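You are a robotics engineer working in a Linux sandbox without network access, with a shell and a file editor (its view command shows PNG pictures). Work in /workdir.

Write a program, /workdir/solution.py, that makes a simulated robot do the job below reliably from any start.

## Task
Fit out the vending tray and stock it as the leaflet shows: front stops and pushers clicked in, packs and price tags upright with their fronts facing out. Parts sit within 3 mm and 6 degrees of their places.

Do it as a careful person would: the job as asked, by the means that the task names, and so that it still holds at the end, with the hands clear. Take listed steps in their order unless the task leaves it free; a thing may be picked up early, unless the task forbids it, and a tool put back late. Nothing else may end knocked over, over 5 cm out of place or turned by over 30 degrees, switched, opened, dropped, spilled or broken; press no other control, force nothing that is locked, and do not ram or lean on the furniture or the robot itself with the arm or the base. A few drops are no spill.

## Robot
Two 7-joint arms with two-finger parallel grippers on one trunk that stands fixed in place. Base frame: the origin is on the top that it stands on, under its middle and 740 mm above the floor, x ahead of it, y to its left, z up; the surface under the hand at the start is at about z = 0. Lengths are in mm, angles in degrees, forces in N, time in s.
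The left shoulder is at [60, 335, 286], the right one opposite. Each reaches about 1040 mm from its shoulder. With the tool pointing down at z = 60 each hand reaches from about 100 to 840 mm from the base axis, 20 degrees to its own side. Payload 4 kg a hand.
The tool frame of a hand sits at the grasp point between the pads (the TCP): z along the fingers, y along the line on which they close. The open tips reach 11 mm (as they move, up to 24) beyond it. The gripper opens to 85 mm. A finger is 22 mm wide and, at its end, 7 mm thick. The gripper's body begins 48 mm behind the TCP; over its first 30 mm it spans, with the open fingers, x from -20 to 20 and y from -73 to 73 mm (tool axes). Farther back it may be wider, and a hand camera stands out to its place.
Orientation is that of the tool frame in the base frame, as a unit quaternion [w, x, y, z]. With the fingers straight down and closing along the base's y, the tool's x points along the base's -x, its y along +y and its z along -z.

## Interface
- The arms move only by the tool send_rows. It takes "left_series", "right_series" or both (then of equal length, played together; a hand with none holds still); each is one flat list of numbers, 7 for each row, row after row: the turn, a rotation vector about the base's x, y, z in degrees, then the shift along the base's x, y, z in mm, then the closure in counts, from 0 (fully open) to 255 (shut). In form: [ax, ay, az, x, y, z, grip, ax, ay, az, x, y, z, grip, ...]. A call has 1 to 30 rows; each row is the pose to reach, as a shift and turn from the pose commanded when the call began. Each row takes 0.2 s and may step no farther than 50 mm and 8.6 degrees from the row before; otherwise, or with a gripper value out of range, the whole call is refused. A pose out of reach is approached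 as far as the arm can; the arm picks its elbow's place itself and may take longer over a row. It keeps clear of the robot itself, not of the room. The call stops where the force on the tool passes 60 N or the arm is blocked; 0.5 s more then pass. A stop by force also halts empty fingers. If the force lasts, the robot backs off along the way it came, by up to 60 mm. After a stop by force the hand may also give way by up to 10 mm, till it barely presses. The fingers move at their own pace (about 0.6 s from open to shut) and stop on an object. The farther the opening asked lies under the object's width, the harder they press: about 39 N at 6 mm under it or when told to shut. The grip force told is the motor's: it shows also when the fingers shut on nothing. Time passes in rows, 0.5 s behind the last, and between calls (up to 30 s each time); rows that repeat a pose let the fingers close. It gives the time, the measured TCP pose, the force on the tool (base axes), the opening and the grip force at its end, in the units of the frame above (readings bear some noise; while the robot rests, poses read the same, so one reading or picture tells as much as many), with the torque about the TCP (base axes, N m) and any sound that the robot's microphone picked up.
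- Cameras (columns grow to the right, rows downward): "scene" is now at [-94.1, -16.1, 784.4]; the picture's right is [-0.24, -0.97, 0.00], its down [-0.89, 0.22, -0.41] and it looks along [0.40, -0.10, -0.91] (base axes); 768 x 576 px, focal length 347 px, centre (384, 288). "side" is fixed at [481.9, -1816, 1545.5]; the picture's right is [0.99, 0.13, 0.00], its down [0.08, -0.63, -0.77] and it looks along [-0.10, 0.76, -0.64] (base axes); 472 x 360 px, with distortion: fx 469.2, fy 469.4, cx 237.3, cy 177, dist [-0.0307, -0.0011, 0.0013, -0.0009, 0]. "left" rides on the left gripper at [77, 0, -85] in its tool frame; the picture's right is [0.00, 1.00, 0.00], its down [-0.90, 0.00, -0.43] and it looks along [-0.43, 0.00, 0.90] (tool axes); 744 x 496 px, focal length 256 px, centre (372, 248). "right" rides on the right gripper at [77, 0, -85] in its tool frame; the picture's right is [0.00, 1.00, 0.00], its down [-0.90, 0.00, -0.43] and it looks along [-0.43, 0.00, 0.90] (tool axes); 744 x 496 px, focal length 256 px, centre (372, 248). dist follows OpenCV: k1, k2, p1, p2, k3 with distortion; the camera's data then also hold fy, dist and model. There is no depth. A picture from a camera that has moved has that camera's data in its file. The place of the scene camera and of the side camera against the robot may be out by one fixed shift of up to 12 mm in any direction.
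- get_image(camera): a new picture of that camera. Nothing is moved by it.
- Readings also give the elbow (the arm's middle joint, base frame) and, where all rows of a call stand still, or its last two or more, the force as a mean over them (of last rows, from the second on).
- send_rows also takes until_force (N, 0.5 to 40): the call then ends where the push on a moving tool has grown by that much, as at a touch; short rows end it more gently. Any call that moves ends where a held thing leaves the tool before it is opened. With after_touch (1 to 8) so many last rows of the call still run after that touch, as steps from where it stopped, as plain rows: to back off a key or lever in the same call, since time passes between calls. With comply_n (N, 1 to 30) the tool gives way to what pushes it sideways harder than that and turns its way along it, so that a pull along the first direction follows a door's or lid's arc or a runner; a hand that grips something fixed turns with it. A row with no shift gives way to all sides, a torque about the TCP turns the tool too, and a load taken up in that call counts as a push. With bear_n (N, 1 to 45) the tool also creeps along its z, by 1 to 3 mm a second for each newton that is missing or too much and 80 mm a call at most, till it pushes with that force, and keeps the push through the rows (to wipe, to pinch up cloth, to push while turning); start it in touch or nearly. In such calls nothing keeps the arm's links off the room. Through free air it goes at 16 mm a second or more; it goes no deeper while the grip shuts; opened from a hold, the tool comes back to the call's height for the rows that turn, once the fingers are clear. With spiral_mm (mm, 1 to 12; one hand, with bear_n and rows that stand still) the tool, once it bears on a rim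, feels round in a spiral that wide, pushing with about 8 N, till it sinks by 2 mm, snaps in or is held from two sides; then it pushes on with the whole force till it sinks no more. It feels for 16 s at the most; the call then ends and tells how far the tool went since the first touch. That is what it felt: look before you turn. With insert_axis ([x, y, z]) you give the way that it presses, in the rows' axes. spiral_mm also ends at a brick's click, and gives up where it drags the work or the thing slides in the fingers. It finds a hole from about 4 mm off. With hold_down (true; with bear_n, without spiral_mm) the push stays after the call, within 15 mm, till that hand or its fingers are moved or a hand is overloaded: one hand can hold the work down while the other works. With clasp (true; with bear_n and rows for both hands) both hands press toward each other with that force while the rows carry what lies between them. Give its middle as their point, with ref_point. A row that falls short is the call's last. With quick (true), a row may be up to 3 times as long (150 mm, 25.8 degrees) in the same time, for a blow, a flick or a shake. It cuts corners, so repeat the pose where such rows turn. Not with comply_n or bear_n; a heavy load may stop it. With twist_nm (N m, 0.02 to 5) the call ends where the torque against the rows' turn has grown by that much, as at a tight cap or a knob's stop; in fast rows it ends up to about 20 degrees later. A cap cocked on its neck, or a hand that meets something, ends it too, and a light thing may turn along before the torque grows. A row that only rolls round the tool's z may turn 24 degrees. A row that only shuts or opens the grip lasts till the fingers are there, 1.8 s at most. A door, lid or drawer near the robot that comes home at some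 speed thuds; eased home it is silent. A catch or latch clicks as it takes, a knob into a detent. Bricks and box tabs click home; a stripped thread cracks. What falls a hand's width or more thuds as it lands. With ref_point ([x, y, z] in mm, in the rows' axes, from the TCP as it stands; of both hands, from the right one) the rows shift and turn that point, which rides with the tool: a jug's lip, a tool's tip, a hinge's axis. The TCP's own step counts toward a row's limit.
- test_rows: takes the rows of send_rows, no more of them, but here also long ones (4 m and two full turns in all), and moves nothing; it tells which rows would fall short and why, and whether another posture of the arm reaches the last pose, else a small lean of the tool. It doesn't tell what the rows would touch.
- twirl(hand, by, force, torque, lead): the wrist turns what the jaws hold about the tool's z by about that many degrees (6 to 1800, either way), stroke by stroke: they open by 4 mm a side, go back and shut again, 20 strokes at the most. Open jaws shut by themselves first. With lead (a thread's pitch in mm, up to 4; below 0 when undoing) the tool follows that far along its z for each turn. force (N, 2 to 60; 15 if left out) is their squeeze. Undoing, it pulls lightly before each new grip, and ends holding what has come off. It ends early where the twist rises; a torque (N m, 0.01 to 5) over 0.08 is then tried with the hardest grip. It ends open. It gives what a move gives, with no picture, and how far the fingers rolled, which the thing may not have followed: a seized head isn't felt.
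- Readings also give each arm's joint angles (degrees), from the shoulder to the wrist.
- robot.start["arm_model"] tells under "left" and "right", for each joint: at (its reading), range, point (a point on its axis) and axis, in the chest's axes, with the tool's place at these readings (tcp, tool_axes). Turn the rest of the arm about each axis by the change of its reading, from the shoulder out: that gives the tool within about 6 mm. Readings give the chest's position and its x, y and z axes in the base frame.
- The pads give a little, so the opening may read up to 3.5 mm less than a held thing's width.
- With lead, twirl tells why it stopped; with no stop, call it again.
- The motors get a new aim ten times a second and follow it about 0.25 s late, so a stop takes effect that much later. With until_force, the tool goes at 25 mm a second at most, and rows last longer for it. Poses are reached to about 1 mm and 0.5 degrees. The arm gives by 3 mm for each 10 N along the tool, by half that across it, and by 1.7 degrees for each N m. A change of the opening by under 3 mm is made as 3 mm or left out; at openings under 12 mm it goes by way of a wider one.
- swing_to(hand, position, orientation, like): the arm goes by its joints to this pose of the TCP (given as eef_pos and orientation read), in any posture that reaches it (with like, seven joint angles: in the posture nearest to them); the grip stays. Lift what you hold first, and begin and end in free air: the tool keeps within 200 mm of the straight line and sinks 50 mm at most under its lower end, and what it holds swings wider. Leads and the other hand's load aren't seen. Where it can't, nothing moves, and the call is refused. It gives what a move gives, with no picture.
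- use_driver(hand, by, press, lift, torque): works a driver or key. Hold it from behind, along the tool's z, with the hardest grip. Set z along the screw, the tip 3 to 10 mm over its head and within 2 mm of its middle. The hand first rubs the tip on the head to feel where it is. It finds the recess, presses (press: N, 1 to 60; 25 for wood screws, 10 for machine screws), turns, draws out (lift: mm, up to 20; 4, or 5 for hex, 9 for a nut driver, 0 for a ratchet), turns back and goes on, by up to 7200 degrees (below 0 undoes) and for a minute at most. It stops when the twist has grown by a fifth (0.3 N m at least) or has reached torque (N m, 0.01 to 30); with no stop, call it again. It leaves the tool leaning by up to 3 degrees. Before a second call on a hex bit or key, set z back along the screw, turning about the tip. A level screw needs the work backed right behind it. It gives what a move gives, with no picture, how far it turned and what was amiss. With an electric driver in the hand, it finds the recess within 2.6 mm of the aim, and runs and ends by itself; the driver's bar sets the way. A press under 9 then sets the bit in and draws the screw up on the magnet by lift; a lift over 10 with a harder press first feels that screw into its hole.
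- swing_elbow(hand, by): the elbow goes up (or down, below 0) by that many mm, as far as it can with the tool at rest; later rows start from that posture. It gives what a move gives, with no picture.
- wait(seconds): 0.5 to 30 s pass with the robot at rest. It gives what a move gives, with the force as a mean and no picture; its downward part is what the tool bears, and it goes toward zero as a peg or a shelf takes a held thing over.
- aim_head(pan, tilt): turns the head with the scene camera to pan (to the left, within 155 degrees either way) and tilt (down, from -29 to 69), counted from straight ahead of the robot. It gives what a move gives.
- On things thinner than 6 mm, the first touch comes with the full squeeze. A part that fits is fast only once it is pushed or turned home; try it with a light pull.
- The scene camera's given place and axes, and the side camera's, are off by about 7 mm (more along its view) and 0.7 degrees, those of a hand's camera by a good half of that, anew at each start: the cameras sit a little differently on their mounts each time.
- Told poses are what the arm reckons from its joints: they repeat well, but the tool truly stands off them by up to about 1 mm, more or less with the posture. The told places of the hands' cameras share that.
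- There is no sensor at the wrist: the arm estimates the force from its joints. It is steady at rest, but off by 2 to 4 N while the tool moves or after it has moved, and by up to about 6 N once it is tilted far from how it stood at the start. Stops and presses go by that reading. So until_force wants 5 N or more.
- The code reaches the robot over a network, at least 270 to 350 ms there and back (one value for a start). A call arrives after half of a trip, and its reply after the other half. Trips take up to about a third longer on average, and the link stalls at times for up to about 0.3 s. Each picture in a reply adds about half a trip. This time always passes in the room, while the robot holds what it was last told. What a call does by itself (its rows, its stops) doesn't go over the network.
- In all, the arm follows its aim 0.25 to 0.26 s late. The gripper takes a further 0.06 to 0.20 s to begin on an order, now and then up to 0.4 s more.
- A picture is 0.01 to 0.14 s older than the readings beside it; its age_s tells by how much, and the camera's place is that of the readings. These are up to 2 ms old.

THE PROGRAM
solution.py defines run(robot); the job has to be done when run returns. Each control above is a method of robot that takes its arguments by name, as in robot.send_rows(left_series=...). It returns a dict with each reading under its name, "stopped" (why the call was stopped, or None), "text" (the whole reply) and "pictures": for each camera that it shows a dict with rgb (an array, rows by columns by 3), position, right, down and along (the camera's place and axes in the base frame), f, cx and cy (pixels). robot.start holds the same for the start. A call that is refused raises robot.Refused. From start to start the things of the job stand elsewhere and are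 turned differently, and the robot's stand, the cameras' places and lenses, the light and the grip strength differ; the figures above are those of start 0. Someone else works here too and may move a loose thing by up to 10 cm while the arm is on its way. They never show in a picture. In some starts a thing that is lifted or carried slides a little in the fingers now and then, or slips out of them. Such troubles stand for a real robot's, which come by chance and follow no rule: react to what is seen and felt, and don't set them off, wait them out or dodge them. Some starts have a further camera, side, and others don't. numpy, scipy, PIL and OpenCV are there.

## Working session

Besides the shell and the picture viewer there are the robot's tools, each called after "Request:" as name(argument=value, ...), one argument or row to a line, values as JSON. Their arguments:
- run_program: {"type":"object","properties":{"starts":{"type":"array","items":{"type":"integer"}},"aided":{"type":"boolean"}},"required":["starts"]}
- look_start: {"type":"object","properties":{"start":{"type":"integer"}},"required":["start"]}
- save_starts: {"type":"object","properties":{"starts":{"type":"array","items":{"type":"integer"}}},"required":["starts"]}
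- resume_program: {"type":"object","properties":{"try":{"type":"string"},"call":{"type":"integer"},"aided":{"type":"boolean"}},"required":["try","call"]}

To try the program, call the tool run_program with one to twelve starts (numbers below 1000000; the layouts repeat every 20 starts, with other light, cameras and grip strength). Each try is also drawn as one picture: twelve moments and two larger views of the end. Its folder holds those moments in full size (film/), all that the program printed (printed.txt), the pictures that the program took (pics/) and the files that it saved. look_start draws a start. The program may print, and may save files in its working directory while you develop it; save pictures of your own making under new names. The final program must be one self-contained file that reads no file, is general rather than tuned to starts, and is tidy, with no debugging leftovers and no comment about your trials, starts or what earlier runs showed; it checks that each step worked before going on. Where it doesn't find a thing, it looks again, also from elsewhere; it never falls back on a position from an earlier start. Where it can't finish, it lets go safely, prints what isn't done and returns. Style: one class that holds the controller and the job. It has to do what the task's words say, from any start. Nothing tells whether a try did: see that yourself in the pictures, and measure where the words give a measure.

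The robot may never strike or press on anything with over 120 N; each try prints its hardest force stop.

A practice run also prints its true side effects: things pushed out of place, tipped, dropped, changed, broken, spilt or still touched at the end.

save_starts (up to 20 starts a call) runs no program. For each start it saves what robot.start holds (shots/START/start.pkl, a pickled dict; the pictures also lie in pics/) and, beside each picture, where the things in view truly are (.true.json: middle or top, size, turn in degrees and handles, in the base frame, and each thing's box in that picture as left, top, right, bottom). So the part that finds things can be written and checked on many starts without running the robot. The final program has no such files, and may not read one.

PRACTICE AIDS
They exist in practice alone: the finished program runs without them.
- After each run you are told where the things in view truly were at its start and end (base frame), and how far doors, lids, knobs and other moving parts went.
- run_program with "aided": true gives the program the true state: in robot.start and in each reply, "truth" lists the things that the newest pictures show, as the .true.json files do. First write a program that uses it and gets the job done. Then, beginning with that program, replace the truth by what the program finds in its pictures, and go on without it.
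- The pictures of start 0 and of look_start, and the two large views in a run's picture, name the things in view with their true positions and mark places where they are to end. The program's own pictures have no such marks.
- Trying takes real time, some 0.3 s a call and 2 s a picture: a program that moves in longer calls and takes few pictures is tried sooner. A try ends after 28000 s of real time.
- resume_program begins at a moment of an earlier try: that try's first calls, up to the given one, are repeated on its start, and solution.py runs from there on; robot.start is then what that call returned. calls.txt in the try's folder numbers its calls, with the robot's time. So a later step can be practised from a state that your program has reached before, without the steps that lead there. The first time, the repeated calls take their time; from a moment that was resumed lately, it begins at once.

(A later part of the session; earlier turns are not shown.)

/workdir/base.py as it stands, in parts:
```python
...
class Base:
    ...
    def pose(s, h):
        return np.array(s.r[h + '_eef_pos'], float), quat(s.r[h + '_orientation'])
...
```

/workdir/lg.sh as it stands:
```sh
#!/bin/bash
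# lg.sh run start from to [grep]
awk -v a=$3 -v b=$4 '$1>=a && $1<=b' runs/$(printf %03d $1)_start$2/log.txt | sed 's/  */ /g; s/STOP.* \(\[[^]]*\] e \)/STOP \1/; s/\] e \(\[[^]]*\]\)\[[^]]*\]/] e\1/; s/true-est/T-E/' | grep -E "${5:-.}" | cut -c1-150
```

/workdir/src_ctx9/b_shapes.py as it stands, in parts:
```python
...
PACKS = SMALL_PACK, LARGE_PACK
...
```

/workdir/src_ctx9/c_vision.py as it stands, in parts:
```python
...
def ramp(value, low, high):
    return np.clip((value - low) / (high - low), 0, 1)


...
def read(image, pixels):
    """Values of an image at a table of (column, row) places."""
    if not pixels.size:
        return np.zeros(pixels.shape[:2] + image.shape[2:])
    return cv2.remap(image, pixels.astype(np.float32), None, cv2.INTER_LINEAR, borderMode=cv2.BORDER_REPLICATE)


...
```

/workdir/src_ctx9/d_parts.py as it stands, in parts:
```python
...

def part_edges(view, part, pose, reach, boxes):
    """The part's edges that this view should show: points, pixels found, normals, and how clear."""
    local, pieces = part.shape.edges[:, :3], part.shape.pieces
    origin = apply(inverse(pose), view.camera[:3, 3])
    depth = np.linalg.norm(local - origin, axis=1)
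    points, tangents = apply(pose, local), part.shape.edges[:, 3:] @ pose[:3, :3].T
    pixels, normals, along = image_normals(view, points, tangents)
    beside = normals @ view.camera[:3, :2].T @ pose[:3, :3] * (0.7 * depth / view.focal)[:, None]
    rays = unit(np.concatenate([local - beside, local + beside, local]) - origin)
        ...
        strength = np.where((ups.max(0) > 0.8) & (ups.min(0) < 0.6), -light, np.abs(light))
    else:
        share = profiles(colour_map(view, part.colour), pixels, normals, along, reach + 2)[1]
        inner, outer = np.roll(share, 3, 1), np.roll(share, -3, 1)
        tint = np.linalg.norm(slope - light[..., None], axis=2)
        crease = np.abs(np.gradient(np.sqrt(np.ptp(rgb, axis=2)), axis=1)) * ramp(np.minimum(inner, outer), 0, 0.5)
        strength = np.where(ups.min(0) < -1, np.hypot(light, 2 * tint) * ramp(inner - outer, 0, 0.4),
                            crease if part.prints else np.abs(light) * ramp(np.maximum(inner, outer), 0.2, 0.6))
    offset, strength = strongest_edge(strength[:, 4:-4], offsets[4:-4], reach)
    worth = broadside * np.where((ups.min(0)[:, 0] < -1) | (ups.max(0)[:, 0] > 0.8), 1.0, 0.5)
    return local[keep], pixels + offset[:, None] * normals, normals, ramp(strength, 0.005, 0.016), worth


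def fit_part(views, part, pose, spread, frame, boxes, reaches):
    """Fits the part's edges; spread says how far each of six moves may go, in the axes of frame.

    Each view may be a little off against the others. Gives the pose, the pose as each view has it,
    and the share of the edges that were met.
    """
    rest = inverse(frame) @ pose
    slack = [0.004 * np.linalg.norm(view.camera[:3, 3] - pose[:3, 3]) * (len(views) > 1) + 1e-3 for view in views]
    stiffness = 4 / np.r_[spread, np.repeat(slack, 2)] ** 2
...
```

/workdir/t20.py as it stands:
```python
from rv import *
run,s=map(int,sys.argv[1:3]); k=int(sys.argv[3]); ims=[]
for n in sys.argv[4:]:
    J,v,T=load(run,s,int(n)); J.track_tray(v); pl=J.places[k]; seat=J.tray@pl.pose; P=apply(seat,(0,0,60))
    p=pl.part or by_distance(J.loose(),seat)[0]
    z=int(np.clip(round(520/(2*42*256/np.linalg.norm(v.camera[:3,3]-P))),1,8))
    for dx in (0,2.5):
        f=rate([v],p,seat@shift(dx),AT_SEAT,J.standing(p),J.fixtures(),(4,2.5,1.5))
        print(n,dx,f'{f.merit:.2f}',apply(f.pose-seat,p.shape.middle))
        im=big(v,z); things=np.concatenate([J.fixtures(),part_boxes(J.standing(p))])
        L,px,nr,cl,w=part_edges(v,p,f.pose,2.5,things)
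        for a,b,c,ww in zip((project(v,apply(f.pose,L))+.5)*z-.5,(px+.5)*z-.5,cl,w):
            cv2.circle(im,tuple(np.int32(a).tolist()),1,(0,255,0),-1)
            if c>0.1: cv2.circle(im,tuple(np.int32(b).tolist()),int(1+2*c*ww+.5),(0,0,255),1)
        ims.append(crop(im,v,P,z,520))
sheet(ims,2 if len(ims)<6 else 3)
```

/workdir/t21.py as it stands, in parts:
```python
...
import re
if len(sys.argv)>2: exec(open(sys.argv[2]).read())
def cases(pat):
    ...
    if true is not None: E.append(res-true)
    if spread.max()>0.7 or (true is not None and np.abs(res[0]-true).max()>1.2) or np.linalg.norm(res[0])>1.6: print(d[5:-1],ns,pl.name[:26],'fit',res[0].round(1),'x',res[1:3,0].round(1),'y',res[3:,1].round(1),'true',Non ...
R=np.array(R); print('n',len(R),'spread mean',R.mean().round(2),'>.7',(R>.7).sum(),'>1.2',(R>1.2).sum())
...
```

```bash
cd /workdir; export OMP_NUM_THREADS=1; cat > v1.py <<'E'
AT_SEAT = np.array([6, 6, 0.3, 0.5, 0.5, 3])
E
python3 - <<'E'
import re
s=open('/workdir/src/d_parts.py').read()
f=s[s.index('def part_edges'):s.index('def fit_part')]
f=f.replace("""    offset, strength = strongest_edge""","""        if part.shape in PACKS and abs(pose[2, 2]) > 0.9:
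            strength = np.where(ups.max(0) > 0.8, np.maximum(-light * ramp(inner, 0.2, 0.6), strength * (ups.min(0) < -1)), strength)
    offset, strength = strongest_edge""")
open('/workdir/v2.py','w').write(open('/workdir/v1.py').read()+f)
E
python3 t21.py '013_start*,011_start0,018_start95,018_start90' v1.py > o1.txt & python3 t21.py '013_start*,011_start0,018_start95,018_start90' v2.py > o2.txt; wait; tail -40 o1.txt; echo; tail -40 o2.txt
```

```text
013_start20 [84, 85] red large pack at x -36, y fit [-0.4 -0.3] x [ 0.3 -1.1] y [ 0.2 -0.9] true [ 0.3 -1. ]
013_start23 [80] purple small pack at x -49 fit [-0.1 -0.8] x [ 0.8 -0.6] y [-0.3 -1.3] true [1. 0.]
013_start23 [92, 93] purple small pack at x -22 fit [ 1.5 -0.4] x [2.4 1.5] y [ 0.2 -1. ] true [ 2.6 -0. ]
013_start23 [92, 93] purple small pack at x -49 fit [ 0.4 -0.8] x [1.3 0.4] y [-0.2 -1.5] true [1.1 0.1]
013_start23 [92, 93] teal small pack at x -22,  fit [0.1 0.6] x [ 0.8 -0.6] y [ 1.2 -0.2] true [0. 1.]
013_start23 [92, 93] teal small pack at x -49,  fit [-0.3 -0. ] x [-0.3 -1. ] y [ 0.7 -0.7] true [-1.5  0.1]
013_start23 [92, 93] red large pack at x -36, y fit [-0.  -0.2] x [ 0.7 -0.7] y [ 0.3 -0.8] true [0. 0.]
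013_start25 [79, 80] purple small pack at x -22 fit [ 0.1 -0.2] x [ 0.8 -0.6] y [ 0.5 -0.9] true [-0.2 -0. ]
013_start25 [79, 80] purple small pack at x -49 fit [-0.8 -0.1] x [-0.8 -1.6] y [ 0.7 -0.7] true [0.3 0.1]
013_start25 [79, 80] teal small pack at x -22,  fit [ 1. -0.] x [1.7 1. ] y [ 0.7 -0.7] true [ 1.3 -0. ]
013_start25 [79, 80] teal small pack at x -49,  fit [1.  0.4] x [1.7 0.3] y [ 1.1 -0.3] true [0.8 0.1]
013_start25 [79, 80] red large pack at x -36, y fit [0.6 0.2] x [ 1.5 -0.2] y [ 0.8 -0.4] true [0.3 0. ]
013_start26 [84] teal small pack at x -22,  fit [1.4 1.1] x [1.8 1.4] y [1.4 1.1] true [1.3 0.5]
013_start26 [92, 93] purple small pack at x -22 fit [0.6 0. ] x [1.3 0.6] y [ 0.7 -0.6] true [0.4 0.5]
013_start26 [92, 93] purple small pack at x -49 fit [-0.5 -0.2] x [-0.5 -1.5] y [ 0.5 -0.9] true [-0.1 -0.5]
013_start26 [92, 93] teal small pack at x -22,  fit [0.5 0.5] x [1.2 0.5] y [ 1.4 -0.2] true [1.5 0.5]
013_start26 [92, 93] red large pack at x -36, y fit [ 0.  -0.5] x [ 0.9 -0.7] y [ 0.1 -1.1] true [ 0.1 -0.5]
013_start32 [63] purple small pack at x -22 fit [ 0.4 -1. ] x [0.6 0.2] y [-0.6 -1.2] true [ 1.9 -1. ]
013_start33 [87] teal small pack at x -22,  fit [-0.9  0.7] x [-0.6 -1.3] y [0.9 0.4] true [ 0.3 -0. ]
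013_start33 [95, 96] purple small pack at x -49 fit [-0.8 -0.1] x [-0.8 -1.6] y [ 0.4 -0.7] true [-1.2 -0. ]
013_start34 [80] red large pack at x -36, y fit [ 0.1 -0.3] x [ 0.3 -0.3] y [ 0.  -0.7] true [ 1.7 -0.5]
013_start34 [81, 82] purple small pack at x -49 fit [-0.2 -1.1] x [-0.2 -1. ] y [-0.3 -1.7] true [ 0.2 -0.6]
013_start37 [97] red large pack at x -36, y fit [ 0.1 -0.1] x [0.4 0.1] y [ 0.1 -0.4] true [1.5 0.5]
013_start37 [98, 99] purple small pack at x -22 fit [0.3 0.1] x [ 1.2 -0.4] y [ 0.7 -0.5] true [0.9 0.5]
013_start37 [98, 99] purple small pack at x -49 fit [-0.6 -0.4] x [-0.6 -1.6] y [ 0.2 -1. ] true [-1.6 -0.5]
013_start37 [98, 99] teal small pack at x -22,  fit [0.1 0.1] x [0.8 0.1] y [ 0.8 -0.6] true [-0.2 -0.5]
013_start4 [82] teal small pack at x -49,  fit [0.2 1.1] x [ 0.4 -0.1] y [1.4 1.1] true [1.6 1.1]
013_start4 [97, 98] purple small pack at x -22 fit [0.2 1.2] x [1.  0.2] y [1.7 0.6] true [0.7 1. ]
013_start4 [97, 98] purple small pack at x -49 fit [-0.1  0.8] x [-0.1 -0.9] y [1.4 0.1] true [0.2 1.1]
018_start90 [90] purple small pack at x -49 fit [-1.9  0.3] x [-1.9 -2.1] y [1.4 0.3] true None
018_start90 [104, 105] purple small pack at x -22 fit [0.1 0.4] x [ 1.  -0.8] y [ 1.  -0.3] true None
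018_start90 [104, 105] purple small pack at x -49 fit [-1.6  0.1] x [-1.6 -2.4] y [ 0.9 -0.5] true None
018_start90 [104, 105] red large pack at x -36, y fit [ 0.1 -0. ] x [ 0.8 -0.5] y [ 0.5 -0.6] true None
018_start95 [88] purple small pack at x -49 fit [ 0.7 -0. ] x [1.8 0.7] y [ 0.2 -0.5] true None
018_start95 [100, 101] purple small pack at x -22 fit [ 0.2 -0.2] x [ 0.9 -0.4] y [ 0.6 -0.9] true None
018_start95 [100, 101] purple small pack at x -49 fit [0.6 0.3] x [ 1.4 -0.2] y [ 1.  -0.3] true None
018_start95 [100, 101] teal small pack at x -22,  fit [0.5 0.9] x [1.1 0.5] y [1.6 0.3] true None
018_start95 [100, 101] red large pack at x -36, y fit [0.1 0.1] x [ 0.8 -0.7] y [ 0.8 -0.6] true None
n 121 spread mean 0.61 >.7 44 >1.2 3
n 101 bias [-0.15 -0.01] std [0.67 0.38] all [0.72 0.49]

013_start20 [84, 85] red large pack at x -36, y fit [-0.4 -0.3] x [ 0.3 -1.1] y [ 0.2 -0.9] true [ 0.3 -1. ]
013_start23 [80] purple small pack at x -49 fit [-0.1 -0.8] x [ 0.8 -0.6] y [-0.3 -1.3] true [1. 0.]
013_start23 [92, 93] purple small pack at x -22 fit [ 1.5 -0.4] x [2.4 1.5] y [ 0.2 -1. ] true [ 2.6 -0. ]
013_start23 [92, 93] purple small pack at x -49 fit [ 0.4 -0.8] x [1.3 0.4] y [-0.2 -1.5] true [1.1 0.1]
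013_start23 [92, 93] teal small pack at x -22,  fit [0.1 0.6] x [ 0.8 -0.6] y [ 1.2 -0.2] true [0. 1.]
013_start23 [92, 93] teal small pack at x -49,  fit [-0.3 -0. ] x [-0.3 -1. ] y [ 0.7 -0.7] true [-1.5  0.1]
013_start23 [92, 93] red large pack at x -36, y fit [-0.  -0.2] x [ 0.7 -0.7] y [ 0.3 -0.8] true [0. 0.]
013_start25 [79, 80] purple small pack at x -22 fit [ 0.1 -0.2] x [ 0.8 -0.6] y [ 0.5 -0.9] true [-0.2 -0. ]
013_start25 [79, 80] purple small pack at x -49 fit [-0.8 -0.1] x [-0.8 -1.6] y [ 0.7 -0.7] true [0.3 0.1]
013_start25 [79, 80] teal small pack at x -22,  fit [ 1. -0.] x [1.7 1. ] y [ 0.7 -0.7] true [ 1.3 -0. ]
013_start25 [79, 80] teal small pack at x -49,  fit [1.  0.4] x [1.7 0.3] y [ 1.1 -0.3] true [0.8 0.1]
013_start25 [79, 80] red large pack at x -36, y fit [0.6 0.2] x [ 1.5 -0.2] y [ 0.8 -0.4] true [0.3 0. ]
013_start26 [84] teal small pack at x -22,  fit [1.4 1.1] x [1.8 1.4] y [1.4 1.1] true [1.3 0.5]
013_start26 [92, 93] purple small pack at x -22 fit [0.6 0. ] x [1.3 0.6] y [ 0.7 -0.6] true [0.4 0.5]
013_start26 [92, 93] purple small pack at x -49 fit [-0.5 -0.2] x [-0.5 -1.5] y [ 0.5 -0.9] true [-0.1 -0.5]
013_start26 [92, 93] teal small pack at x -22,  fit [0.5 0.5] x [1.2 0.5] y [ 1.4 -0.2] true [1.5 0.5]
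013_start26 [92, 93] red large pack at x -36, y fit [ 0.  -0.5] x [ 0.9 -0.7] y [ 0.1 -1.1] true [ 0.1 -0.5]
013_start32 [63] purple small pack at x -22 fit [ 0.4 -1. ] x [0.6 0.2] y [-0.6 -1.2] true [ 1.9 -1. ]
013_start33 [87] teal small pack at x -22,  fit [-0.9  0.7] x [-0.6 -1.3] y [0.9 0.4] true [ 0.3 -0. ]
013_start33 [95, 96] purple small pack at x -49 fit [-0.8 -0.1] x [-0.8 -1.6] y [ 0.4 -0.7] true [-1.2 -0. ]
013_start34 [80] red large pack at x -36, y fit [ 0.1 -0.3] x [ 0.3 -0.3] y [ 0.  -0.7] true [ 1.7 -0.5]
013_start34 [81, 82] purple small pack at x -49 fit [-0.2 -1.1] x [-0.2 -1. ] y [-0.3 -1.7] true [ 0.2 -0.6]
013_start37 [97] red large pack at x -36, y fit [ 0.1 -0.1] x [0.4 0.1] y [ 0.1 -0.4] true [1.5 0.5]
013_start37 [98, 99] purple small pack at x -22 fit [0.3 0.1] x [ 1.2 -0.4] y [ 0.7 -0.5] true [0.9 0.5]
013_start37 [98, 99] purple small pack at x -49 fit [-0.6 -0.4] x [-0.6 -1.6] y [ 0.2 -1. ] true [-1.6 -0.5]
013_start37 [98, 99] teal small pack at x -22,  fit [0.1 0.1] x [0.8 0.1] y [ 0.8 -0.6] true [-0.2 -0.5]
013_start4 [82] teal small pack at x -49,  fit [0.2 1.1] x [ 0.4 -0.1] y [1.4 1.1] true [1.6 1.1]
013_start4 [97, 98] purple small pack at x -22 fit [0.2 1.2] x [1.  0.2] y [1.7 0.6] true [0.7 1. ]
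013_start4 [97, 98] purple small pack at x -49 fit [-0.1  0.8] x [-0.1 -0.9] y [1.4 0.1] true [0.2 1.1]
018_start90 [90] purple small pack at x -49 fit [-1.9  0.3] x [-1.9 -2.1] y [1.4 0.3] true None
018_start90 [104, 105] purple small pack at x -22 fit [0.1 0.4] x [ 1.  -0.8] y [ 1.  -0.3] true None
018_start90 [104, 105] purple small pack at x -49 fit [-1.6  0.1] x [-1.6 -2.4] y [ 0.9 -0.5] true None
018_start90 [104, 105] red large pack at x -36, y fit [ 0.1 -0. ] x [ 0.8 -0.5] y [ 0.5 -0.6] true None
018_start95 [88] purple small pack at x -49 fit [ 0.7 -0. ] x [1.8 0.7] y [ 0.2 -0.5] true None
018_start95 [100, 101] purple small pack at x -22 fit [ 0.2 -0.2] x [ 0.9 -0.4] y [ 0.6 -0.9] true None
018_start95 [100, 101] purple small pack at x -49 fit [0.6 0.3] x [ 1.4 -0.2] y [ 1.  -0.3] true None
018_start95 [100, 101] teal small pack at x -22,  fit [0.5 0.9] x [1.1 0.5] y [1.6 0.3] true None
018_start95 [100, 101] red large pack at x -36, y fit [0.1 0.1] x [ 0.8 -0.7] y [ 0.8 -0.6] true None
n 121 spread mean 0.61 >.7 44 >1.2 3
n 101 bias [-0.15 -0.01] std [0.67 0.38] all [0.72 0.49]
```

```bash
cd /workdir; export OMP_NUM_THREADS=1; sed -i 's/^if len(sys.argv)>2: exec(open(sys.argv\[2\]).read())/import dev\nif len(sys.argv)>2: exec(open(sys.argv[2]).read(),vars(dev)); seat_fit=dev.seat_fit/; s/if spread.max()>0.7 or/if spread.max()>1.0 or/; s/np.linalg.norm(res\[0\])>1.6/np.linalg.norm(res[0])>1.8/' t21.py
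python3 t21.py '013_start*,011_start0,018_start95,018_start90' v1.py > o1.txt & python3 t21.py '013_start*,011_start0,018_start95,018_start90' v2.py > o2.txt; wait; tail -25 o1.txt; echo; tail -25 o2.txt
```

```text
011_start0 [94] purple small pack at x -49 fit [-2.8 -0.3] x [-0.6 -2.8] y [-0.2 -0.3] true [-1.4  0.1]
011_start0 [106, 107] purple small pack at x -22 fit [-3.4  0.8] x [-3.3 -3.5] y [0.8 0.7] true [-4.1  0.9]
011_start0 [106, 107] purple small pack at x -49 fit [-2.2 -0.4] x [-2.  -2.6] y [-0.3 -0.5] true [-1.6  0.1]
013_start2 [86] teal small pack at x -49,  fit [-1.   0.5] x [-1.  -1.1] y [0.6 0.5] true [ 0.6 -0. ]
013_start2 [90, 91] teal small pack at x -22,  fit [-0.4  0.6] x [-0.3 -0.5] y [0.6 0.4] true [1.1 1. ]
013_start2 [90, 91] teal small pack at x -49,  fit [-0.6 -0.2] x [-0.6 -0.7] y [-0.1 -0.3] true [ 0.6 -0. ]
013_start20 [84, 85] purple small pack at x -49 fit [-0.9 -0.6] x [-0.7 -1.1] y [-0.5 -0.8] true [ 0.3 -0.9]
013_start23 [80] purple small pack at x -49 fit [-0.2 -1.1] x [-0.1 -0.3] y [-0.9 -1.1] true [1. 0.]
013_start23 [92, 93] purple small pack at x -22 fit [ 2.1 -0.5] x [2.3 2.1] y [-0.4 -0.6] true [ 2.6 -0. ]
013_start25 [79, 80] purple small pack at x -49 fit [-1.1 -0.1] x [-1.1 -1.3] y [ 0.  -0.2] true [0.3 0.1]
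013_start26 [84] teal small pack at x -22,  fit [1.7 1.2] x [1.7 1.6] y [1.2 1.1] true [1.3 0.5]
013_start32 [63] purple small pack at x -22 fit [ 0.4 -1.1] x [0.4 0.3] y [-1.1 -1.1] true [ 1.9 -1. ]
013_start33 [87] teal small pack at x -22,  fit [-1.   0.8] x [-1.  -1.1] y [0.8 0.8] true [ 0.3 -0. ]
013_start34 [80] red large pack at x -36, y fit [ 0.1 -0.3] x [0.1 0.1] y [-0.2 -0.4] true [ 1.7 -0.5]
013_start37 [97] red large pack at x -36, y fit [ 0.1 -0.1] x [0.2 0.1] y [-0.1 -0.2] true [1.5 0.5]
013_start4 [82] teal small pack at x -49,  fit [0.2 1.2] x [0.2 0.2] y [1.2 1.2] true [1.6 1.1]
013_start4 [97, 98] teal small pack at x -49,  fit [1.2 1.4] x [1.4 1.1] y [1.5 1.3] true [1.6 1.1]
018_start90 [90] purple small pack at x -49 fit [-2.1  0.7] x [-2.1 -2.1] y [ 0.9 -0.1] true None
018_start90 [104, 105] purple small pack at x -49 fit [-2.2  0.1] x [-2.2 -2.3] y [0.3 0. ] true None
n 121 spread mean 0.15 >.7 3 >1.2 1
n 101 bias [-0.15 -0.  ] std [0.67 0.41] all [0.67 0.41]

011_start0 [94] purple small pack at x -49 fit [-2.4 -0.2] x [-2.3 -2.4] y [-0.1 -0.3] true [-1.4  0.1]
011_start0 [106, 107] purple small pack at x -22 fit [-3.4  0.5] x [-3.3 -3.5] y [0.6 0.4] true [-4.1  0.9]
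011_start0 [106, 107] purple small pack at x -49 fit [-2.1 -0.5] x [-2.  -2.1] y [-0.4 -0.6] true [-1.6  0.1]
013_start2 [90, 91] teal small pack at x -22,  fit [-0.3  0.6] x [-0.2 -0.4] y [0.7 0.5] true [1.1 1. ]
013_start23 [92, 93] purple small pack at x -22 fit [ 1.9 -0.5] x [2.  1.8] y [-0.4 -0.6] true [ 2.6 -0. ]
013_start23 [92, 93] teal small pack at x -49,  fit [-0.1  0.1] x [ 0.  -0.2] y [0.1 0.1] true [-1.5  0.1]
013_start32 [63] purple small pack at x -22 fit [ 0.3 -1. ] x [0.3 0.3] y [-0.9 -1. ] true [ 1.9 -1. ]
013_start37 [94] teal small pack at x -49,  fit [ 0.8 -1.4] x [ 0.7 -0.2] y [-0.1 -0.2] true [ 0.2 -0.5]
013_start37 [97] red large pack at x -36, y fit [0.3 0. ] x [0.3 0.2] y [ 0. -0.] true [1.5 0.5]
013_start4 [97, 98] teal small pack at x -49,  fit [1.5 1.4] x [1.6 1.4] y [1.5 1.3] true [1.6 1.1]
018_start90 [90] purple small pack at x -49 fit [-2.1  0.9] x [-2.1 -2.2] y [1.  0.5] true None
018_start90 [104, 105] purple small pack at x -49 fit [-2.1  0.3] x [-2.  -2.2] y [0.4 0.2] true None
018_start95 [88] purple small pack at x -49 fit [2.1 0.1] x [2.1 2.1] y [0.1 0.1] true None
n 121 spread mean 0.11 >.7 1 >1.2 1
n 101 bias [-0.14  0.  ] std [0.59 0.44] all [0.59 0.43]
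```

```bash
cd /workdir; export OMP_NUM_THREADS=1; grep -h "FIT.*tag.*true-est" runs/013*/log.txt | sed 's/  */ /g' | cut -d' ' -f3- | head -24; cat v2.py > /dev/null; sed -i 's/^from rv import \*/from rv import *\nimport dev\nexec(open("v2.py").read(),vars(dev)); part_edges=dev.part_edges; AT_SEAT=dev.AT_SEAT/' t20.py; python3 t20.py 18 95 14 88 101 100
```

```text
FIT purple price tag m0.82 sh0.78 L1 [0.3 0.5 0. ] 0.3 true-est [0. 1. 0.] yaw 0 tilt 0
FIT red price tag m0.87 sh0.78 L1 [-0.3 0.2 0. ] 0.0 true-est [-0.8 0. 0. ] yaw 0 tilt 0
FIT teal price tag m0.81 sh0.79 L1 [ 0.1 -0.5 -0. ] 0.1 true-est [ 0.2 -0.9 0. ] yaw 0 tilt 0
purple price tag m0.83 sh0.80 L3 [ 0.5 -0.3 -0. ] 0.0 true-est [-0.3 -0.6 0. ] yaw 0 tilt 0
red price tag m0.88 sh0.81 L2 [-0.3 -0.6 -0. ] 0.1 true-est [-0.1 -0.6 0. ] yaw 0 tilt 0
teal price tag m0.84 sh0.74 L3 [ 0.3 -0.3 -0. ] 0.1 true-est [ 0.1 -1.6 0. ] yaw 0 tilt 0
FIT purple price tag m0.79 sh0.79 L0 [-0.1 -0.3 0. ] 0.2 true-est [-0.4 -0.5 0. ] yaw -0 tilt 0
FIT red price tag m0.87 sh0.78 L1 [0.3 0.3 0. ] 0.5 true-est [-0.1 0.9 0. ] yaw -0 tilt 0
teal price tag m0.83 sh0.79 L2 [ 0.5 -0.4 -0. ] 0.2 true-est [-0.3 -0.5 0. ] yaw -0 tilt 0
purple price tag m0.86 sh0.80 L2 [ 0.3 -0.7 -0. ] 0.2 true-est [-0.2 -0.2 0. ] yaw -0 tilt 0
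red price tag m0.86 sh0.81 L3 [0.4 0.1 0. ] 0.1 true-est [-0.4 0.8 0. ] yaw -0 tilt 0
teal price tag m0.83 sh0.81 L3 [ 0.6 0.1 -0. ] 0.1 true-est [-0.6 -0.2 0. ] yaw -0 tilt 0
FIT purple price tag m0.82 sh0.78 L1 [0.3 0.2 0. ] 0.4 true-est [-0.5 1. 0. ] yaw -0 tilt 0
FIT red price tag m0.84 sh0.78 L1 [0.3 0.6 0. ] 0.4 true-est [-0.3 2. 0. ] yaw -0 tilt 0
FIT teal price tag m0.80 sh0.78 L1 [ 0.3 -0.1 -0. ] 0.4 true-est [-0.5 0.9 0. ] yaw -0 tilt 0
purple price tag m0.86 sh0.74 L4 [ 0.8 -0.4 -0. ] 0.1 true-est [0.2 0.2 0. ] yaw -0 tilt 0
red price tag m0.84 sh0.83 L3 [ 0.5 -0.1 0. ] 0.1 true-est [-0.1 1.2 0. ] yaw -0 tilt 0
teal price tag m0.83 sh0.82 L3 [ 0.8 -0.5 -0. ] 0.2 true-est [-0.4 0.2 0. ] yaw -0 tilt 0
FIT purple price tag m0.80 sh0.78 L1 [ 0.1 -0.3 0. ] 0.4 true-est [-1.3 -1.2 0. ] yaw -0 tilt 0
FIT red price tag m0.84 sh0.78 L1 [0.2 0.2 0. ] 0.3 true-est [-1.1 -0. 0. ] yaw -0 tilt 0
FIT teal price tag m0.81 sh0.79 L0 [ 0. -0.7 -0. ] 0.2 true-est [-0.8 0.1 0. ] yaw -0 tilt 0
FIT purple price tag m0.81 sh0.80 L2 [ 1.2 -0.3 -0. ] 0.2 true-est [-0.6 -0.8 0. ] yaw -0 tilt 0
FIT red price tag m0.88 sh0.81 L2 [0.9 0.1 0. ] 0.1 true-est [-0.8 0.2 0. ] yaw -0 tilt 0
FIT teal price tag m0.86 sh0.80 L2 [ 1.2 0.3 -0. ] 0.1 true-est [-1.1 -0.8 0. ] yaw -0 tilt 0
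88 0 0.78 [ 2.09  0.08 -0.01]
88 2.5 0.78 [ 2.12  0.07 -0.01]
101 0 0.70 [ 1.56  0.54 -0.  ]
101 2.5 0.70 [ 1.61  0.53 -0.01]
100 0 0.90 [1.33 0.27 0.  ]
100 2.5 0.90 [1.38 0.26 0.01]
```

View /workdir/pics/a.png

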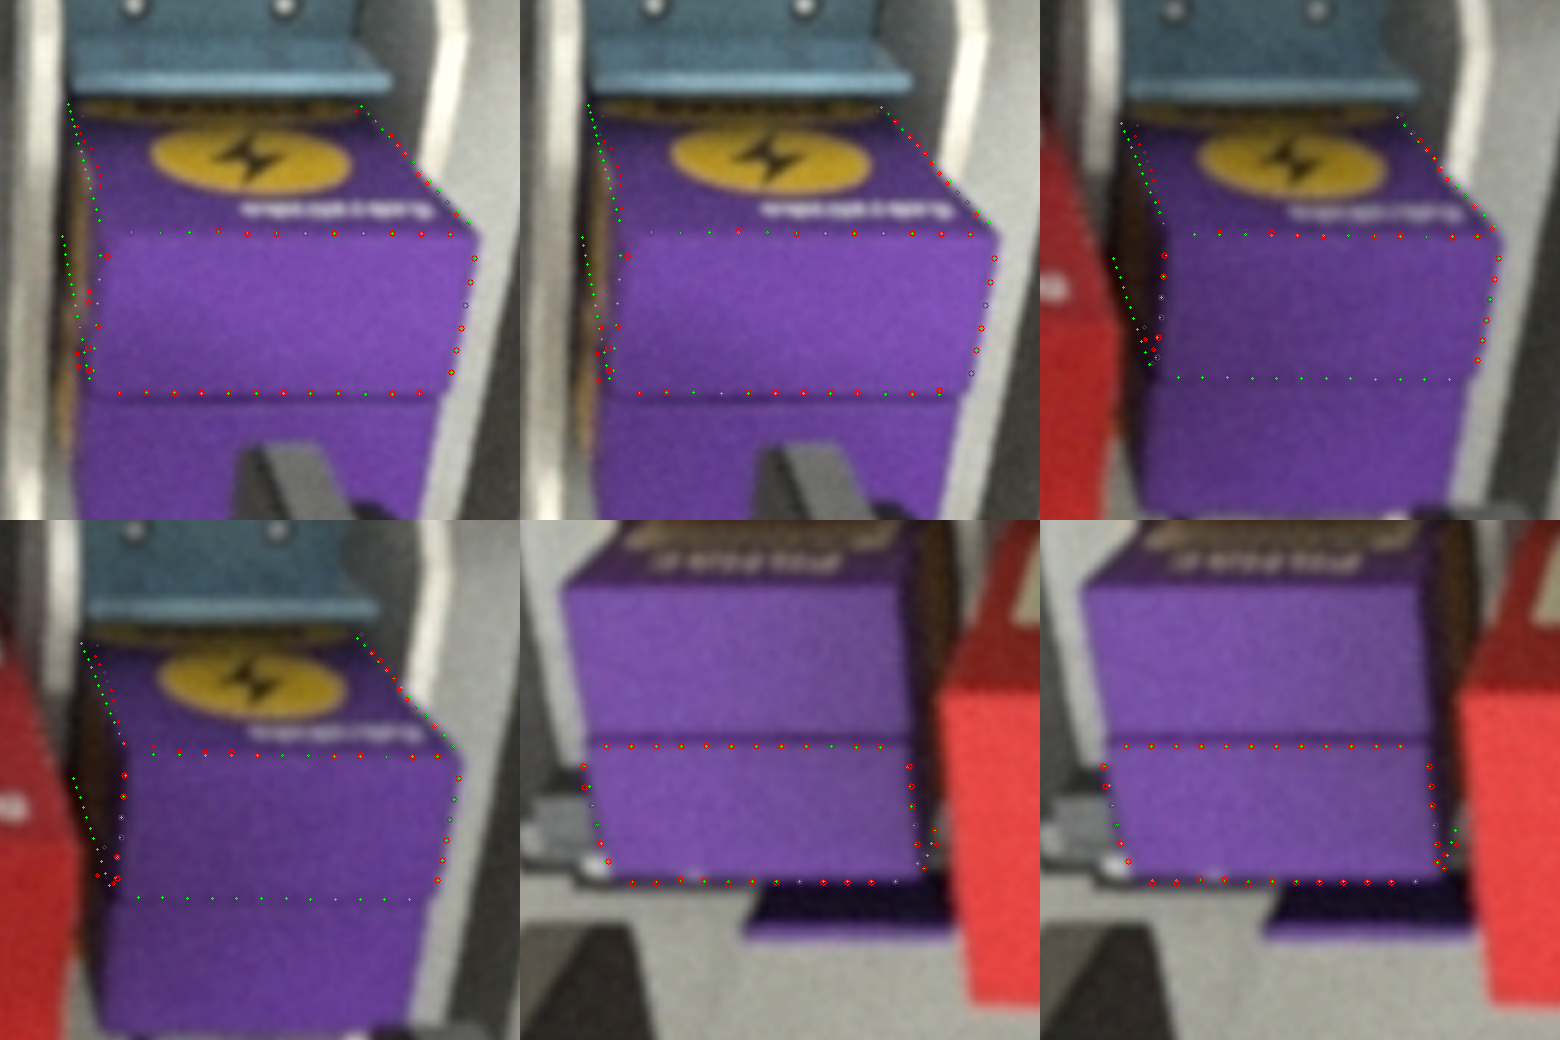

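```bash
cd /workdir; cat ed.py; cat runs/018_start95/printed.txt; ./lg.sh 18 95 874 1085 | grep -v FIT | cut -c1-140
```

```text
def sub(f,a,b,n=1):
    f=f if '.' in f else __import__('glob').glob('/workdir/src/'+f+'_*.py')[0]
    s=open(f).read(); assert s.count(a)>=1,(f,a); assert n==0 or s.count(a)==1,('many',a); open(f,'w').write(s.replace(a,b))
def fn(f,name,new):
    """replace a function or method by name"""
    import re
    f=__import__('glob').glob('/workdir/src/'+f+'_*.py')[0]; s=open(f).read()
    m=re.search(r'^( *)def '+name+r'\(.*?(?=\n+^\1\S|\n+^\S|\n*\Z)',s,re.S|re.M); assert m,name
    new=new.strip('\n')
    if new: s=s[:m.start()]+new+s[m.end():]
    else: s=s[:m.start()]+s[m.end():].lstrip('\n')
    open(f,'w').write(s)
white divider at x -8, y 100: the divider left the hand
purple small pack at x -49, y 70: no clear way for the left hand
purple small pack at x -49, y 70: the fingers met something on their way down
purple small pack at x -49, y 70: the left hand fell short of its pose
purple small pack at x -49, y 70: no clear way for the left hand
The tray is fitted out and stocked.
cpu 221 clock 1284.2
 880.1 l 8 [ 146.4 -321.9 145.5] e[2.2 1.5 0.5] F [-0.3 0.2 0.1] g 64.5 0.0
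 880.1 look 71 left call 432 [ 70 60 -20 42 2 81 -85]
 880.1 note purple small pack [ 148.5 -323.1 37. ] 0v t0 m0.86 sh1.00 L6 
 880.1 plan left 5.5 [ 145.9 -323.4 81.6] lean 15 open 64 cpu 0.9
 883.6 l 1 [ 145.1 -324. 136.7] e[-0.8 -0.6 0.1] F [0.1 0.2 0.8] g 64.5 0.1
 883.6 look 72 left call 434 [ 69 60 -20 44 2 79 -86]
 883.6 note purple small pack [ 147.8 -323.5 37. ] 0v t0 m0.85 sh1.00 L7 
 883.6 plan left 5.5 [ 145.3 -323.7 81.6] lean 15 open 64 cpu 0.9
 886.4 l 1 [ 145.2 -323.7 131.7] e[-0.1 0. -0.9] F [0.4 0.3 0.8] g 64.5 0.0
 888.7 l 13 9 [ 144.7 -324. 111.1] e[-0.6 -0.3 29.5] F [ 0. -0.9 0.1] g 64.5 0.1 left hand out of reach, approached as far as the arm can: r
 888.7 !! pick the fingers met something on their way down
 888.7 == fill ['purple small pack at x -49, y 70'] call 436
 888.7 - free_hands
 890.3 l 16 14 [ 144.7 -323.8 127.2] e[ 0. 0.2 -33.9] F [0.4 0.1 0. ] g 64.5 0.0 left hand out of reach, approached as far as the arm can: r
 890.3 - search
 890.3 - inspect
 890.3 - view_of
 893.4 l 8 [334.7 -99.3 171.5] e[ 0.2 0.5 -33.5] F [ 0.3 -1.5 0.3] g 85.3 0.1
 895.0 l 3 [ 263.1 -184.3 185.1] e[-0.3 -0.8 -1.1] F [ 0.3 1.4 -1.4] g 85.3 0.2
 895.0 !! view_of the left hand fell short of its pose
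 895.0 == fill ['purple small pack at x -49, y 70'] call 440
 895.0 - free_hands
 895.0 - search
 895.0 - inspect
 895.0 - view_of
 895.0 - unwind
 899.7 l 16 15 [ 263.4 -184.1 279.9] e[ 0.3 0.2 -0.1] F [ 1. -0.2 -0.1] g 85.3 0.1
 917.3 l 30 [326.9 -57.7 211.2] e[-0.5 -0.6 0.5] F [-1.1 0.2 0.2] g 85.3 0.2
 918.6 l 2 [255.9 -99.5 205.3] e[-0.6 0.3 0.3] F [-1. -1.2 0.6] g 85.3 0.1
 918.6 look 73 left call 446 [ 30 43 -64 89 39 74 81]
 918.6 - view_of
 926.6 l 30 [ 61.8 774.6 294.1] e[-0.4 -0.1 0.3] F [-1.2 0.3 0.6] g 85.3 0.1
 928.6 l 2 [-18.9 765.6 299.6] e[ 1.1 0.6 -0.4] F [-0.7 -0.5 0.4] g 85.3 0.2
 935.0 r 24 [334.3 -99.7 205.3] e[-0.2 0.1 0.3] F [ 0.1 -0.2 -0.4] g 85.3 0.0
 935.0 look 74 right call 452 [ -8 28 -67 109 29 62 -71]
 935.0 tray [-0. 0.9 0. ][ 0. 0. -0.] 
 935.0 tray [ 0. -0.1 0. ][0. 0. 0.] 
 935.0 - view_of
 942.4 r 24 [ -20.7 -765.2 299.6] e[-0.7 -0.2 -0.4] F [ 0.3 0.1 -0.2] g 85.3 0.1
 950.5 l 30 [ 346.8 -184.3 182.6] e[0.3 1.1 0.1] F [-0.4 -0.4 -0.1] g 85.3 0.0
 953.1 l 5 [ 197.3 -323.7 165.3] e[ 1.5 -0.2 0.3] F [-1.3 -0.4 0.5] g 85.3 0.1
 953.1 look 75 left call 458 [ 69 61 -31 38 27 86 -88]
 953.1 note purple small pack [ 148.3 -323.4 37. ] 1v t0 m0.81 sh1.00 L5 
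 953.1 note teal small pack [ 311.3 -302.6 37. ] 0v t0 m0.79 sh1.00 L1 
 953.1 - view_of
 955.9 l 1 [ 196.2 -323.5 165.2] e[-0.1 -0.1 0.2] F [-1.3 0. 0.4] g 85.3 0.0
 955.9 look 76 left call 460 [ 70 60 -31 38 27 86 -88]
 955.9 note purple small pack [ 148.1 -323.4 37. ] 1v t0 m0.78 sh1.00 L4 
 955.9 note teal small pack [ 311.2 -302.5 37. ] 0v t0 m0.79 sh1.00 L1 
 955.9 - view_of
 957.9 l 1 [ 196.2 -323.5 165.2] e[ 0.1 -0.1 0.2] F [-1.2 0.1 0.3] g 85.3 0.1
 957.9 look 77 left call 462 [ 70 60 -31 38 27 86 -88]
 957.9 note purple small pack [ 148.1 -323.4 37. ] 1v t0 m0.80 sh1.00 L4 
 957.9 note teal small pack [ 311.3 -302.5 37. ] 0v t0 m0.78 sh1.00 L1 
 957.9 plan left 9.5 [ 145.6 -323.6 81.6] lean 15 open 64 cpu 1.4
 957.9 plan left 0.8 [ 160.1 -322.3 71.9] lean 30 open 64 cpu 0.9
 957.9 - move_aside
 957.9 plan left 0.8 [ 160.1 -322.3 71.9] lean 30 open 64 cpu 0.9
 957.9 !! pick no clear way for the left hand
 957.9 == fill ['purple small pack at x -49, y 70'] call 462
 957.9 - free_hands
 957.9 - search
 957.9 - inspect
 957.9 - view_of
 957.9 - unwind
 969.0 l 20 15 [ 195.5 -323.2 279.8] e[-0.7 0.3 -0.2] F [-0.1 -0.3 -0.3] g 64.5 0.0
 995.7 l 30 [328.5 -55.7 210.5] e[ 1. 0.7 -0.2] F [ 0.1 -0.1 1. ] g 85.3 0.1
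 996.9 l 2 [256.6 -98.9 204.2] e[ 0.1 0.1 -0.8] F [ 0.8 -0.6 -0.7] g 85.3 0.1
 996.9 look 78 left call 468 [ 30 43 -64 89 40 74 81]
 996.9 - view_of
1004.9 l 30 [ 62. 774.6 293.4] e[-0.1 -0.1 -0.4] F [-1.3 -0.8 -0.2] g 85.3 0.0
1006.1 l 2 [-19.9 764.6 300.8] e[ 0.1 -0.4 0.8] F [-1.4 -0.5 -0.6] g 85.3 0.1
1012.5 r 24 [334.7 -99.1 205.2] e[ 0.2 -0.1 0.2] F [ 0.4 -0.2 0.1] g 85.3 0.1
1012.5 look 79 right call 474 [ -7 28 -66 109 29 62 -70]
1012.5 tray [-0. 0. 0.][ 0. 0. -0.] 
1012.5 tray [-0.2 -0.4 0. ][0. 0. 0.1] 
1012.5 - view_of
1019.8 r 24 [ -20.2 -765. 299.8] e[-0.2 -0. -0.2] F [0.7 1.4 0. ] g 85.3 0.0
1027.2 l 30 [ 346.3 -185.1 181.4] e[-0.3 0.1 -1.1] F [ 0.1 0.3 -1.1] g 85.3 0.1
1029.1 l 5 [ 196.1 -322.9 164.3] e[-0. 0.5 -0.7] F [-0.2 -0.2 0. ] g 85.3 0.0
1029.1 look 80 left call 480 [ 70 61 -30 38 26 86 -88]
1029.1 note purple small pack [ 148.4 -323.6 37. ] 1v t0 m0.80 sh1.00 L5 
1029.1 note teal small pack [ 311.5 -302.7 37. ] 0v t0 m0.78 sh1.00 L1 
1029.1 - view_of
1031.2 l 1 [ 196.9 -323.7 165. ] e[ 0.5 -0.1 0. ] F [0.1 0.5 0.3] g 85.3 0.1
1031.2 look 81 left call 482 [ 70 61 -30 38 26 86 -87]
1031.2 note purple small pack [ 148.2 -323.3 37. ] 1v t0 m0.81 sh1.00 L5 
1031.2 note teal small pack [ 311.4 -302.4 37. ] 0v t0 m0.79 sh1.00 L1 
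1031.2 - view_of
1033.8 l 1 [ 195.9 -323.8 165. ] e[-0.3 -0.5 0. ] F [-0.3 0.3 0.1] g 85.3 0.1
1033.8 look 82 left call 484 [ 70 61 -30 38 26 86 -88]
1033.8 note purple small pack [ 148.5 -323.3 37. ] 1v t0 m0.80 sh1.00 L5 
1033.8 note teal small pack [ 311.4 -302.4 37. ] 0v t0 m0.77 sh1.00 L1 
1033.8 plan left 9.5 [ 146. -323.5 81.6] lean 15 open 64 cpu 1.2
1033.8 plan right 2.0 [ 167. -321.7 25.9] lean 45 open 64 cpu 0.9
1033.8 - move_aside
1033.8 plan right 2.0 [ 167. -321.7 25.9] lean 45 open 64 cpu 0.9
1047.0 l 30 [176.2 709.4 275.6] e[ 1.1 -0.3 0.6] F [ 0.2 -0.7 0.6] g 85.3 0.1
1048.8 l 5 [-20.2 764.5 299.4] e[-0.2 -0.5 -0.6] F [-0.2 -1. 0.4] g 85.3 0.1
1055.5 r 26 [ 167. -321.4 144.8] e[-0. 0.3 -0.2] F [-2.2 -3.3 0.6] g 64.0 0.0
1055.5 look 83 right call 490 [-42 73 -90 127 33 91 106]
1055.5 note purple small pack [ 146.9 -322.9 36.9] 2v t3 m0.86 sh1.00 L4 
1055.5 plan right 0.5 [ 165.5 -321.3 25.9] lean 45 open 64 cpu 0.9
1060.0 r 2 [ 166.3 -321. 80.7] e[ 0.8 0.3 -0.2] F [-2.4 -2.1 0.3] g 64.0 0.1
1060.0 look 84 right call 493 [-41 81 -82 128 44 88 104]
1060.0 note purple small pack [ 145.8 -322.7 37.4] 2v t5 m0.85 sh1.00 L4 
1060.0 plan right 0.5 [ 164.4 -321.1 35.9] lean 45 open 64 cpu 0.9
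1063.4 r 1 [ 164.8 -321.5 86.6] e[ 0.4 -0.4 -0.3] F [-2.3 -2.5 -2.2] g 64.0 0.1
1066.9 r 13 9 [ 164.4 -320.8 35.8] e[-0. 0.3 -0.1] F [-1.7 -2.8 1.5] g 64.0 0.2
1068.4 r 2 [ 164.4 -321.1 36.1] e[-0. -0. 0.2] F [-2.2 -2.3 1.4] g 50.0 18.9
1070.0 r 4 [ 164.3 -321. 81.3] e[-0.1 0.1 0.2] F [-1.6 -2.7 -2.9] g 50.0 18.9
1070.0 - put_down
1076.0 r 17 [ 366.6 -436.2 81.2] e[ 0.3 -0.2 -0.3] F [-2.6 1.1 -1.5] g 50.0 18.7
1081.0 r 28 7 STOP [ 367. -436.2 36.1] e[ 0.7 -0.2 24.6] F [-1.9 1. 1.5] g 50.0 18.5
1082.7 r 2 [ 366.7 -436.1 36.1] e[-0.3 0.1 0. ] F [-0.7 1. -0.5] g 57.5 0.1
1084.3 r 4 [ 365.8 -435.8 81.1] e[-0.9 0.3 0. ] F [-0.1 0.6 -1.2] g 57.5 0.0
1084.3 == fill ['purple small pack at x -49, y 70'] call 502
1084.3 plan right 0.6 [ 376.2 -420. 72.1] lean 0 open 64 cpu 1.1
```

```bash
cd /workdir; grep -h "out of reach\|  test" runs/01[678]*/log.txt | sed 's/  */ /g; s/\] e .* g [0-9. ]*/] /' | cut -c1-260 | awk '{$1=""; print}' | head -50; grep -c "out of reach\|  test" runs/01[678]*/log.txt | grep -v ":0" | tr '\n' ' '
```

```text
 test l 24 [-20. 765. 300.] every row is in reach
 test r 24 [ -20. -765. 300.] every row is in reach
 test l 22 [-20. 765. 300.] every row is in reach
 test r 24 [ -20. -765. 300.] every row is in reach
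 test l 24 [-20. 765. 300.] every row is in reach
 test r 24 [ -20. -765. 300.] every row is in reach
 test l 27 [-20. 765. 300.] every row is in reach
 test l 24 [-20. 765. 300.] every row is in reach
 test r 24 [ -20. -765. 300.] every row is in reach
 test l 24 [-20. 765. 300.] every row is in reach
 test r 24 [ -20. -765. 300.] every row is in reach
 test l 22 [-20. 765. 300.] every row is in reach
 test r 29 [ -20. -765. 300.] every row is in reach
 test l 24 [-20. 765. 300.] every row is in reach
 test r 24 [ -20. -765. 300.] every row is in reach
 test l 24 [-20. 765. 300.] every row is in reach
 test r 24 [ -20. -765. 300.] every row is in reach
 test l 24 [-20. 765. 300.] every row is in reach
 test r 25 [ -20. -765. 300.] every row is in reach
 test l 24 [-20. 765. 300.] every row is in reach
 test r 24 [ -20. -765. 300.] every row is in reach
 test l 24 [ 144.8 -323.6 145. ] left hand would fall short: row 24 (row 24: the arm would meet the other arm; short by 9.0 mm and 6.0 degrees; no clear posture reaches the last pose
 test l 24 [ 144.8 -323.6 145. ] left hand would fall short: row 24 (row 24: the arm would meet the other arm; short by 8.0 mm and 4.0 degrees; no clear posture reaches the last pose
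 test l 24 [ 144.8 -323.6 145. ] left hand would fall short: row 24 (row 24: the arm would meet the other arm; short by 9.0 mm and 5.0 degrees; no clear posture reaches the last pose
 test l 24 [ 144.8 -323.6 145. ] left hand would fall short: row 24 (row 24: the arm would meet the other arm; short by 8.0 mm and 4.0 degrees; no clear posture reaches the last pose
 test l 34 [ 144.8 -323.6 145. ] left hand would fall short: row 17 (row 17: the arm would meet the other arm; short by 5.0 mm and 0.0 degrees; no clear posture reaches the last pose
 test l 44 [ 144.8 -323.6 145. ] left hand would fall short: row 21, 22 (row 21: the arm would meet the other arm; short by 12.0 mm and 0.0 degrees; no clear posture reaches the last
 test l 29 [ 144.8 -323.6 145. ] left hand would fall short: row 29 (row 29: the arm would meet the other arm; short by 8.0 mm and 1.0 degrees; no clear posture reaches the last pose
 test l 22 [-20. 765. 300.] every row is in reach
 test r 26 [ -20. -765. 300.] every row is in reach
 test l 22 [-20. 765. 300.] every row is in reach
 test r 26 [ -20. -765. 300.] every row is in reach
 test l 24 [-20. 765. 300.] every row is in reach
 test r 24 [ -20. -765. 300.] every row is in reach
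 test l 22 [-20. 765. 300.] every row is in reach
 test r 26 [ -20. -765. 300.] every row is in reach
 test l 24 [-20. 765. 300.] every row is in reach
 test r 24 [ -20. -765. 300.] every row is in reach
 test l 22 [-20. 765. 300.] every row is in reach
 test r 26 [ -20. -765. 300.] every row is in reach
 test l 24 [-20. 765. 300.] every row is in reach
 test r 24 [ -20. -765. 300.] every row is in reach
 test l 24 [-20. 765. 300.] every row is in reach
 test r 24 [ -20. -765. 300.] every row is in reach
 test l 24 [-20. 765. 300.] every row is in reach
 test r 24 [ -20. -765. 300.] every row is in reach
 test l 24 [-20. 765. 300.] every row is in reach
 test r 24 [ -20. -765. 300.] every row is in reach
 test r 27 [ -20. -765. 300.] every row is in reach
 test l 24 [-20. 765. 300.] every row is in reach
runs/016_start40/log.txt:2 runs/016_start41/log.txt:2 runs/016_start42/log.txt:2 runs/016_start43/log.txt:1 runs/016_start46/log.txt:2 runs/016_start47/log.txt:2 runs/016_start48/log.txt:2 runs/016_start49/log.txt:2 runs/016_start50/log.txt:2 runs/016_start52/log.txt:2 runs/016_start55/log.txt:9 runs/016_start57/log.txt:2 runs/017_start61/log.txt:2 runs/017_start62/log.txt:2 runs/017_start64/log.txt:2 runs/017_start65/log.txt:2 runs/017_start68/log.txt:2 runs/017_start69/log.txt:2 runs/017_start71/log.txt:2 runs/017_start73/log.txt:2 runs/017_start74/log.txt:2 runs/017_start76/log.txt:1 runs/017_start78/log.txt:2 runs/017_start79/log.txt:2 runs/018_start80/log.txt:2 runs/018_start82/log.txt:2 runs/018_start83/log.txt:2 runs/018_start84/log.txt:2 runs/018_start86/log.txt:2 runs/018_start87/log.txt:2 runs/018_start88/log.txt:2 runs/018_start90/log.txt:2 runs/018_start92/log.txt:8 runs/018_start95/log.txt:9 runs/018_start97/log.txt:2 runs/018_start99/log.txt:2 
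```

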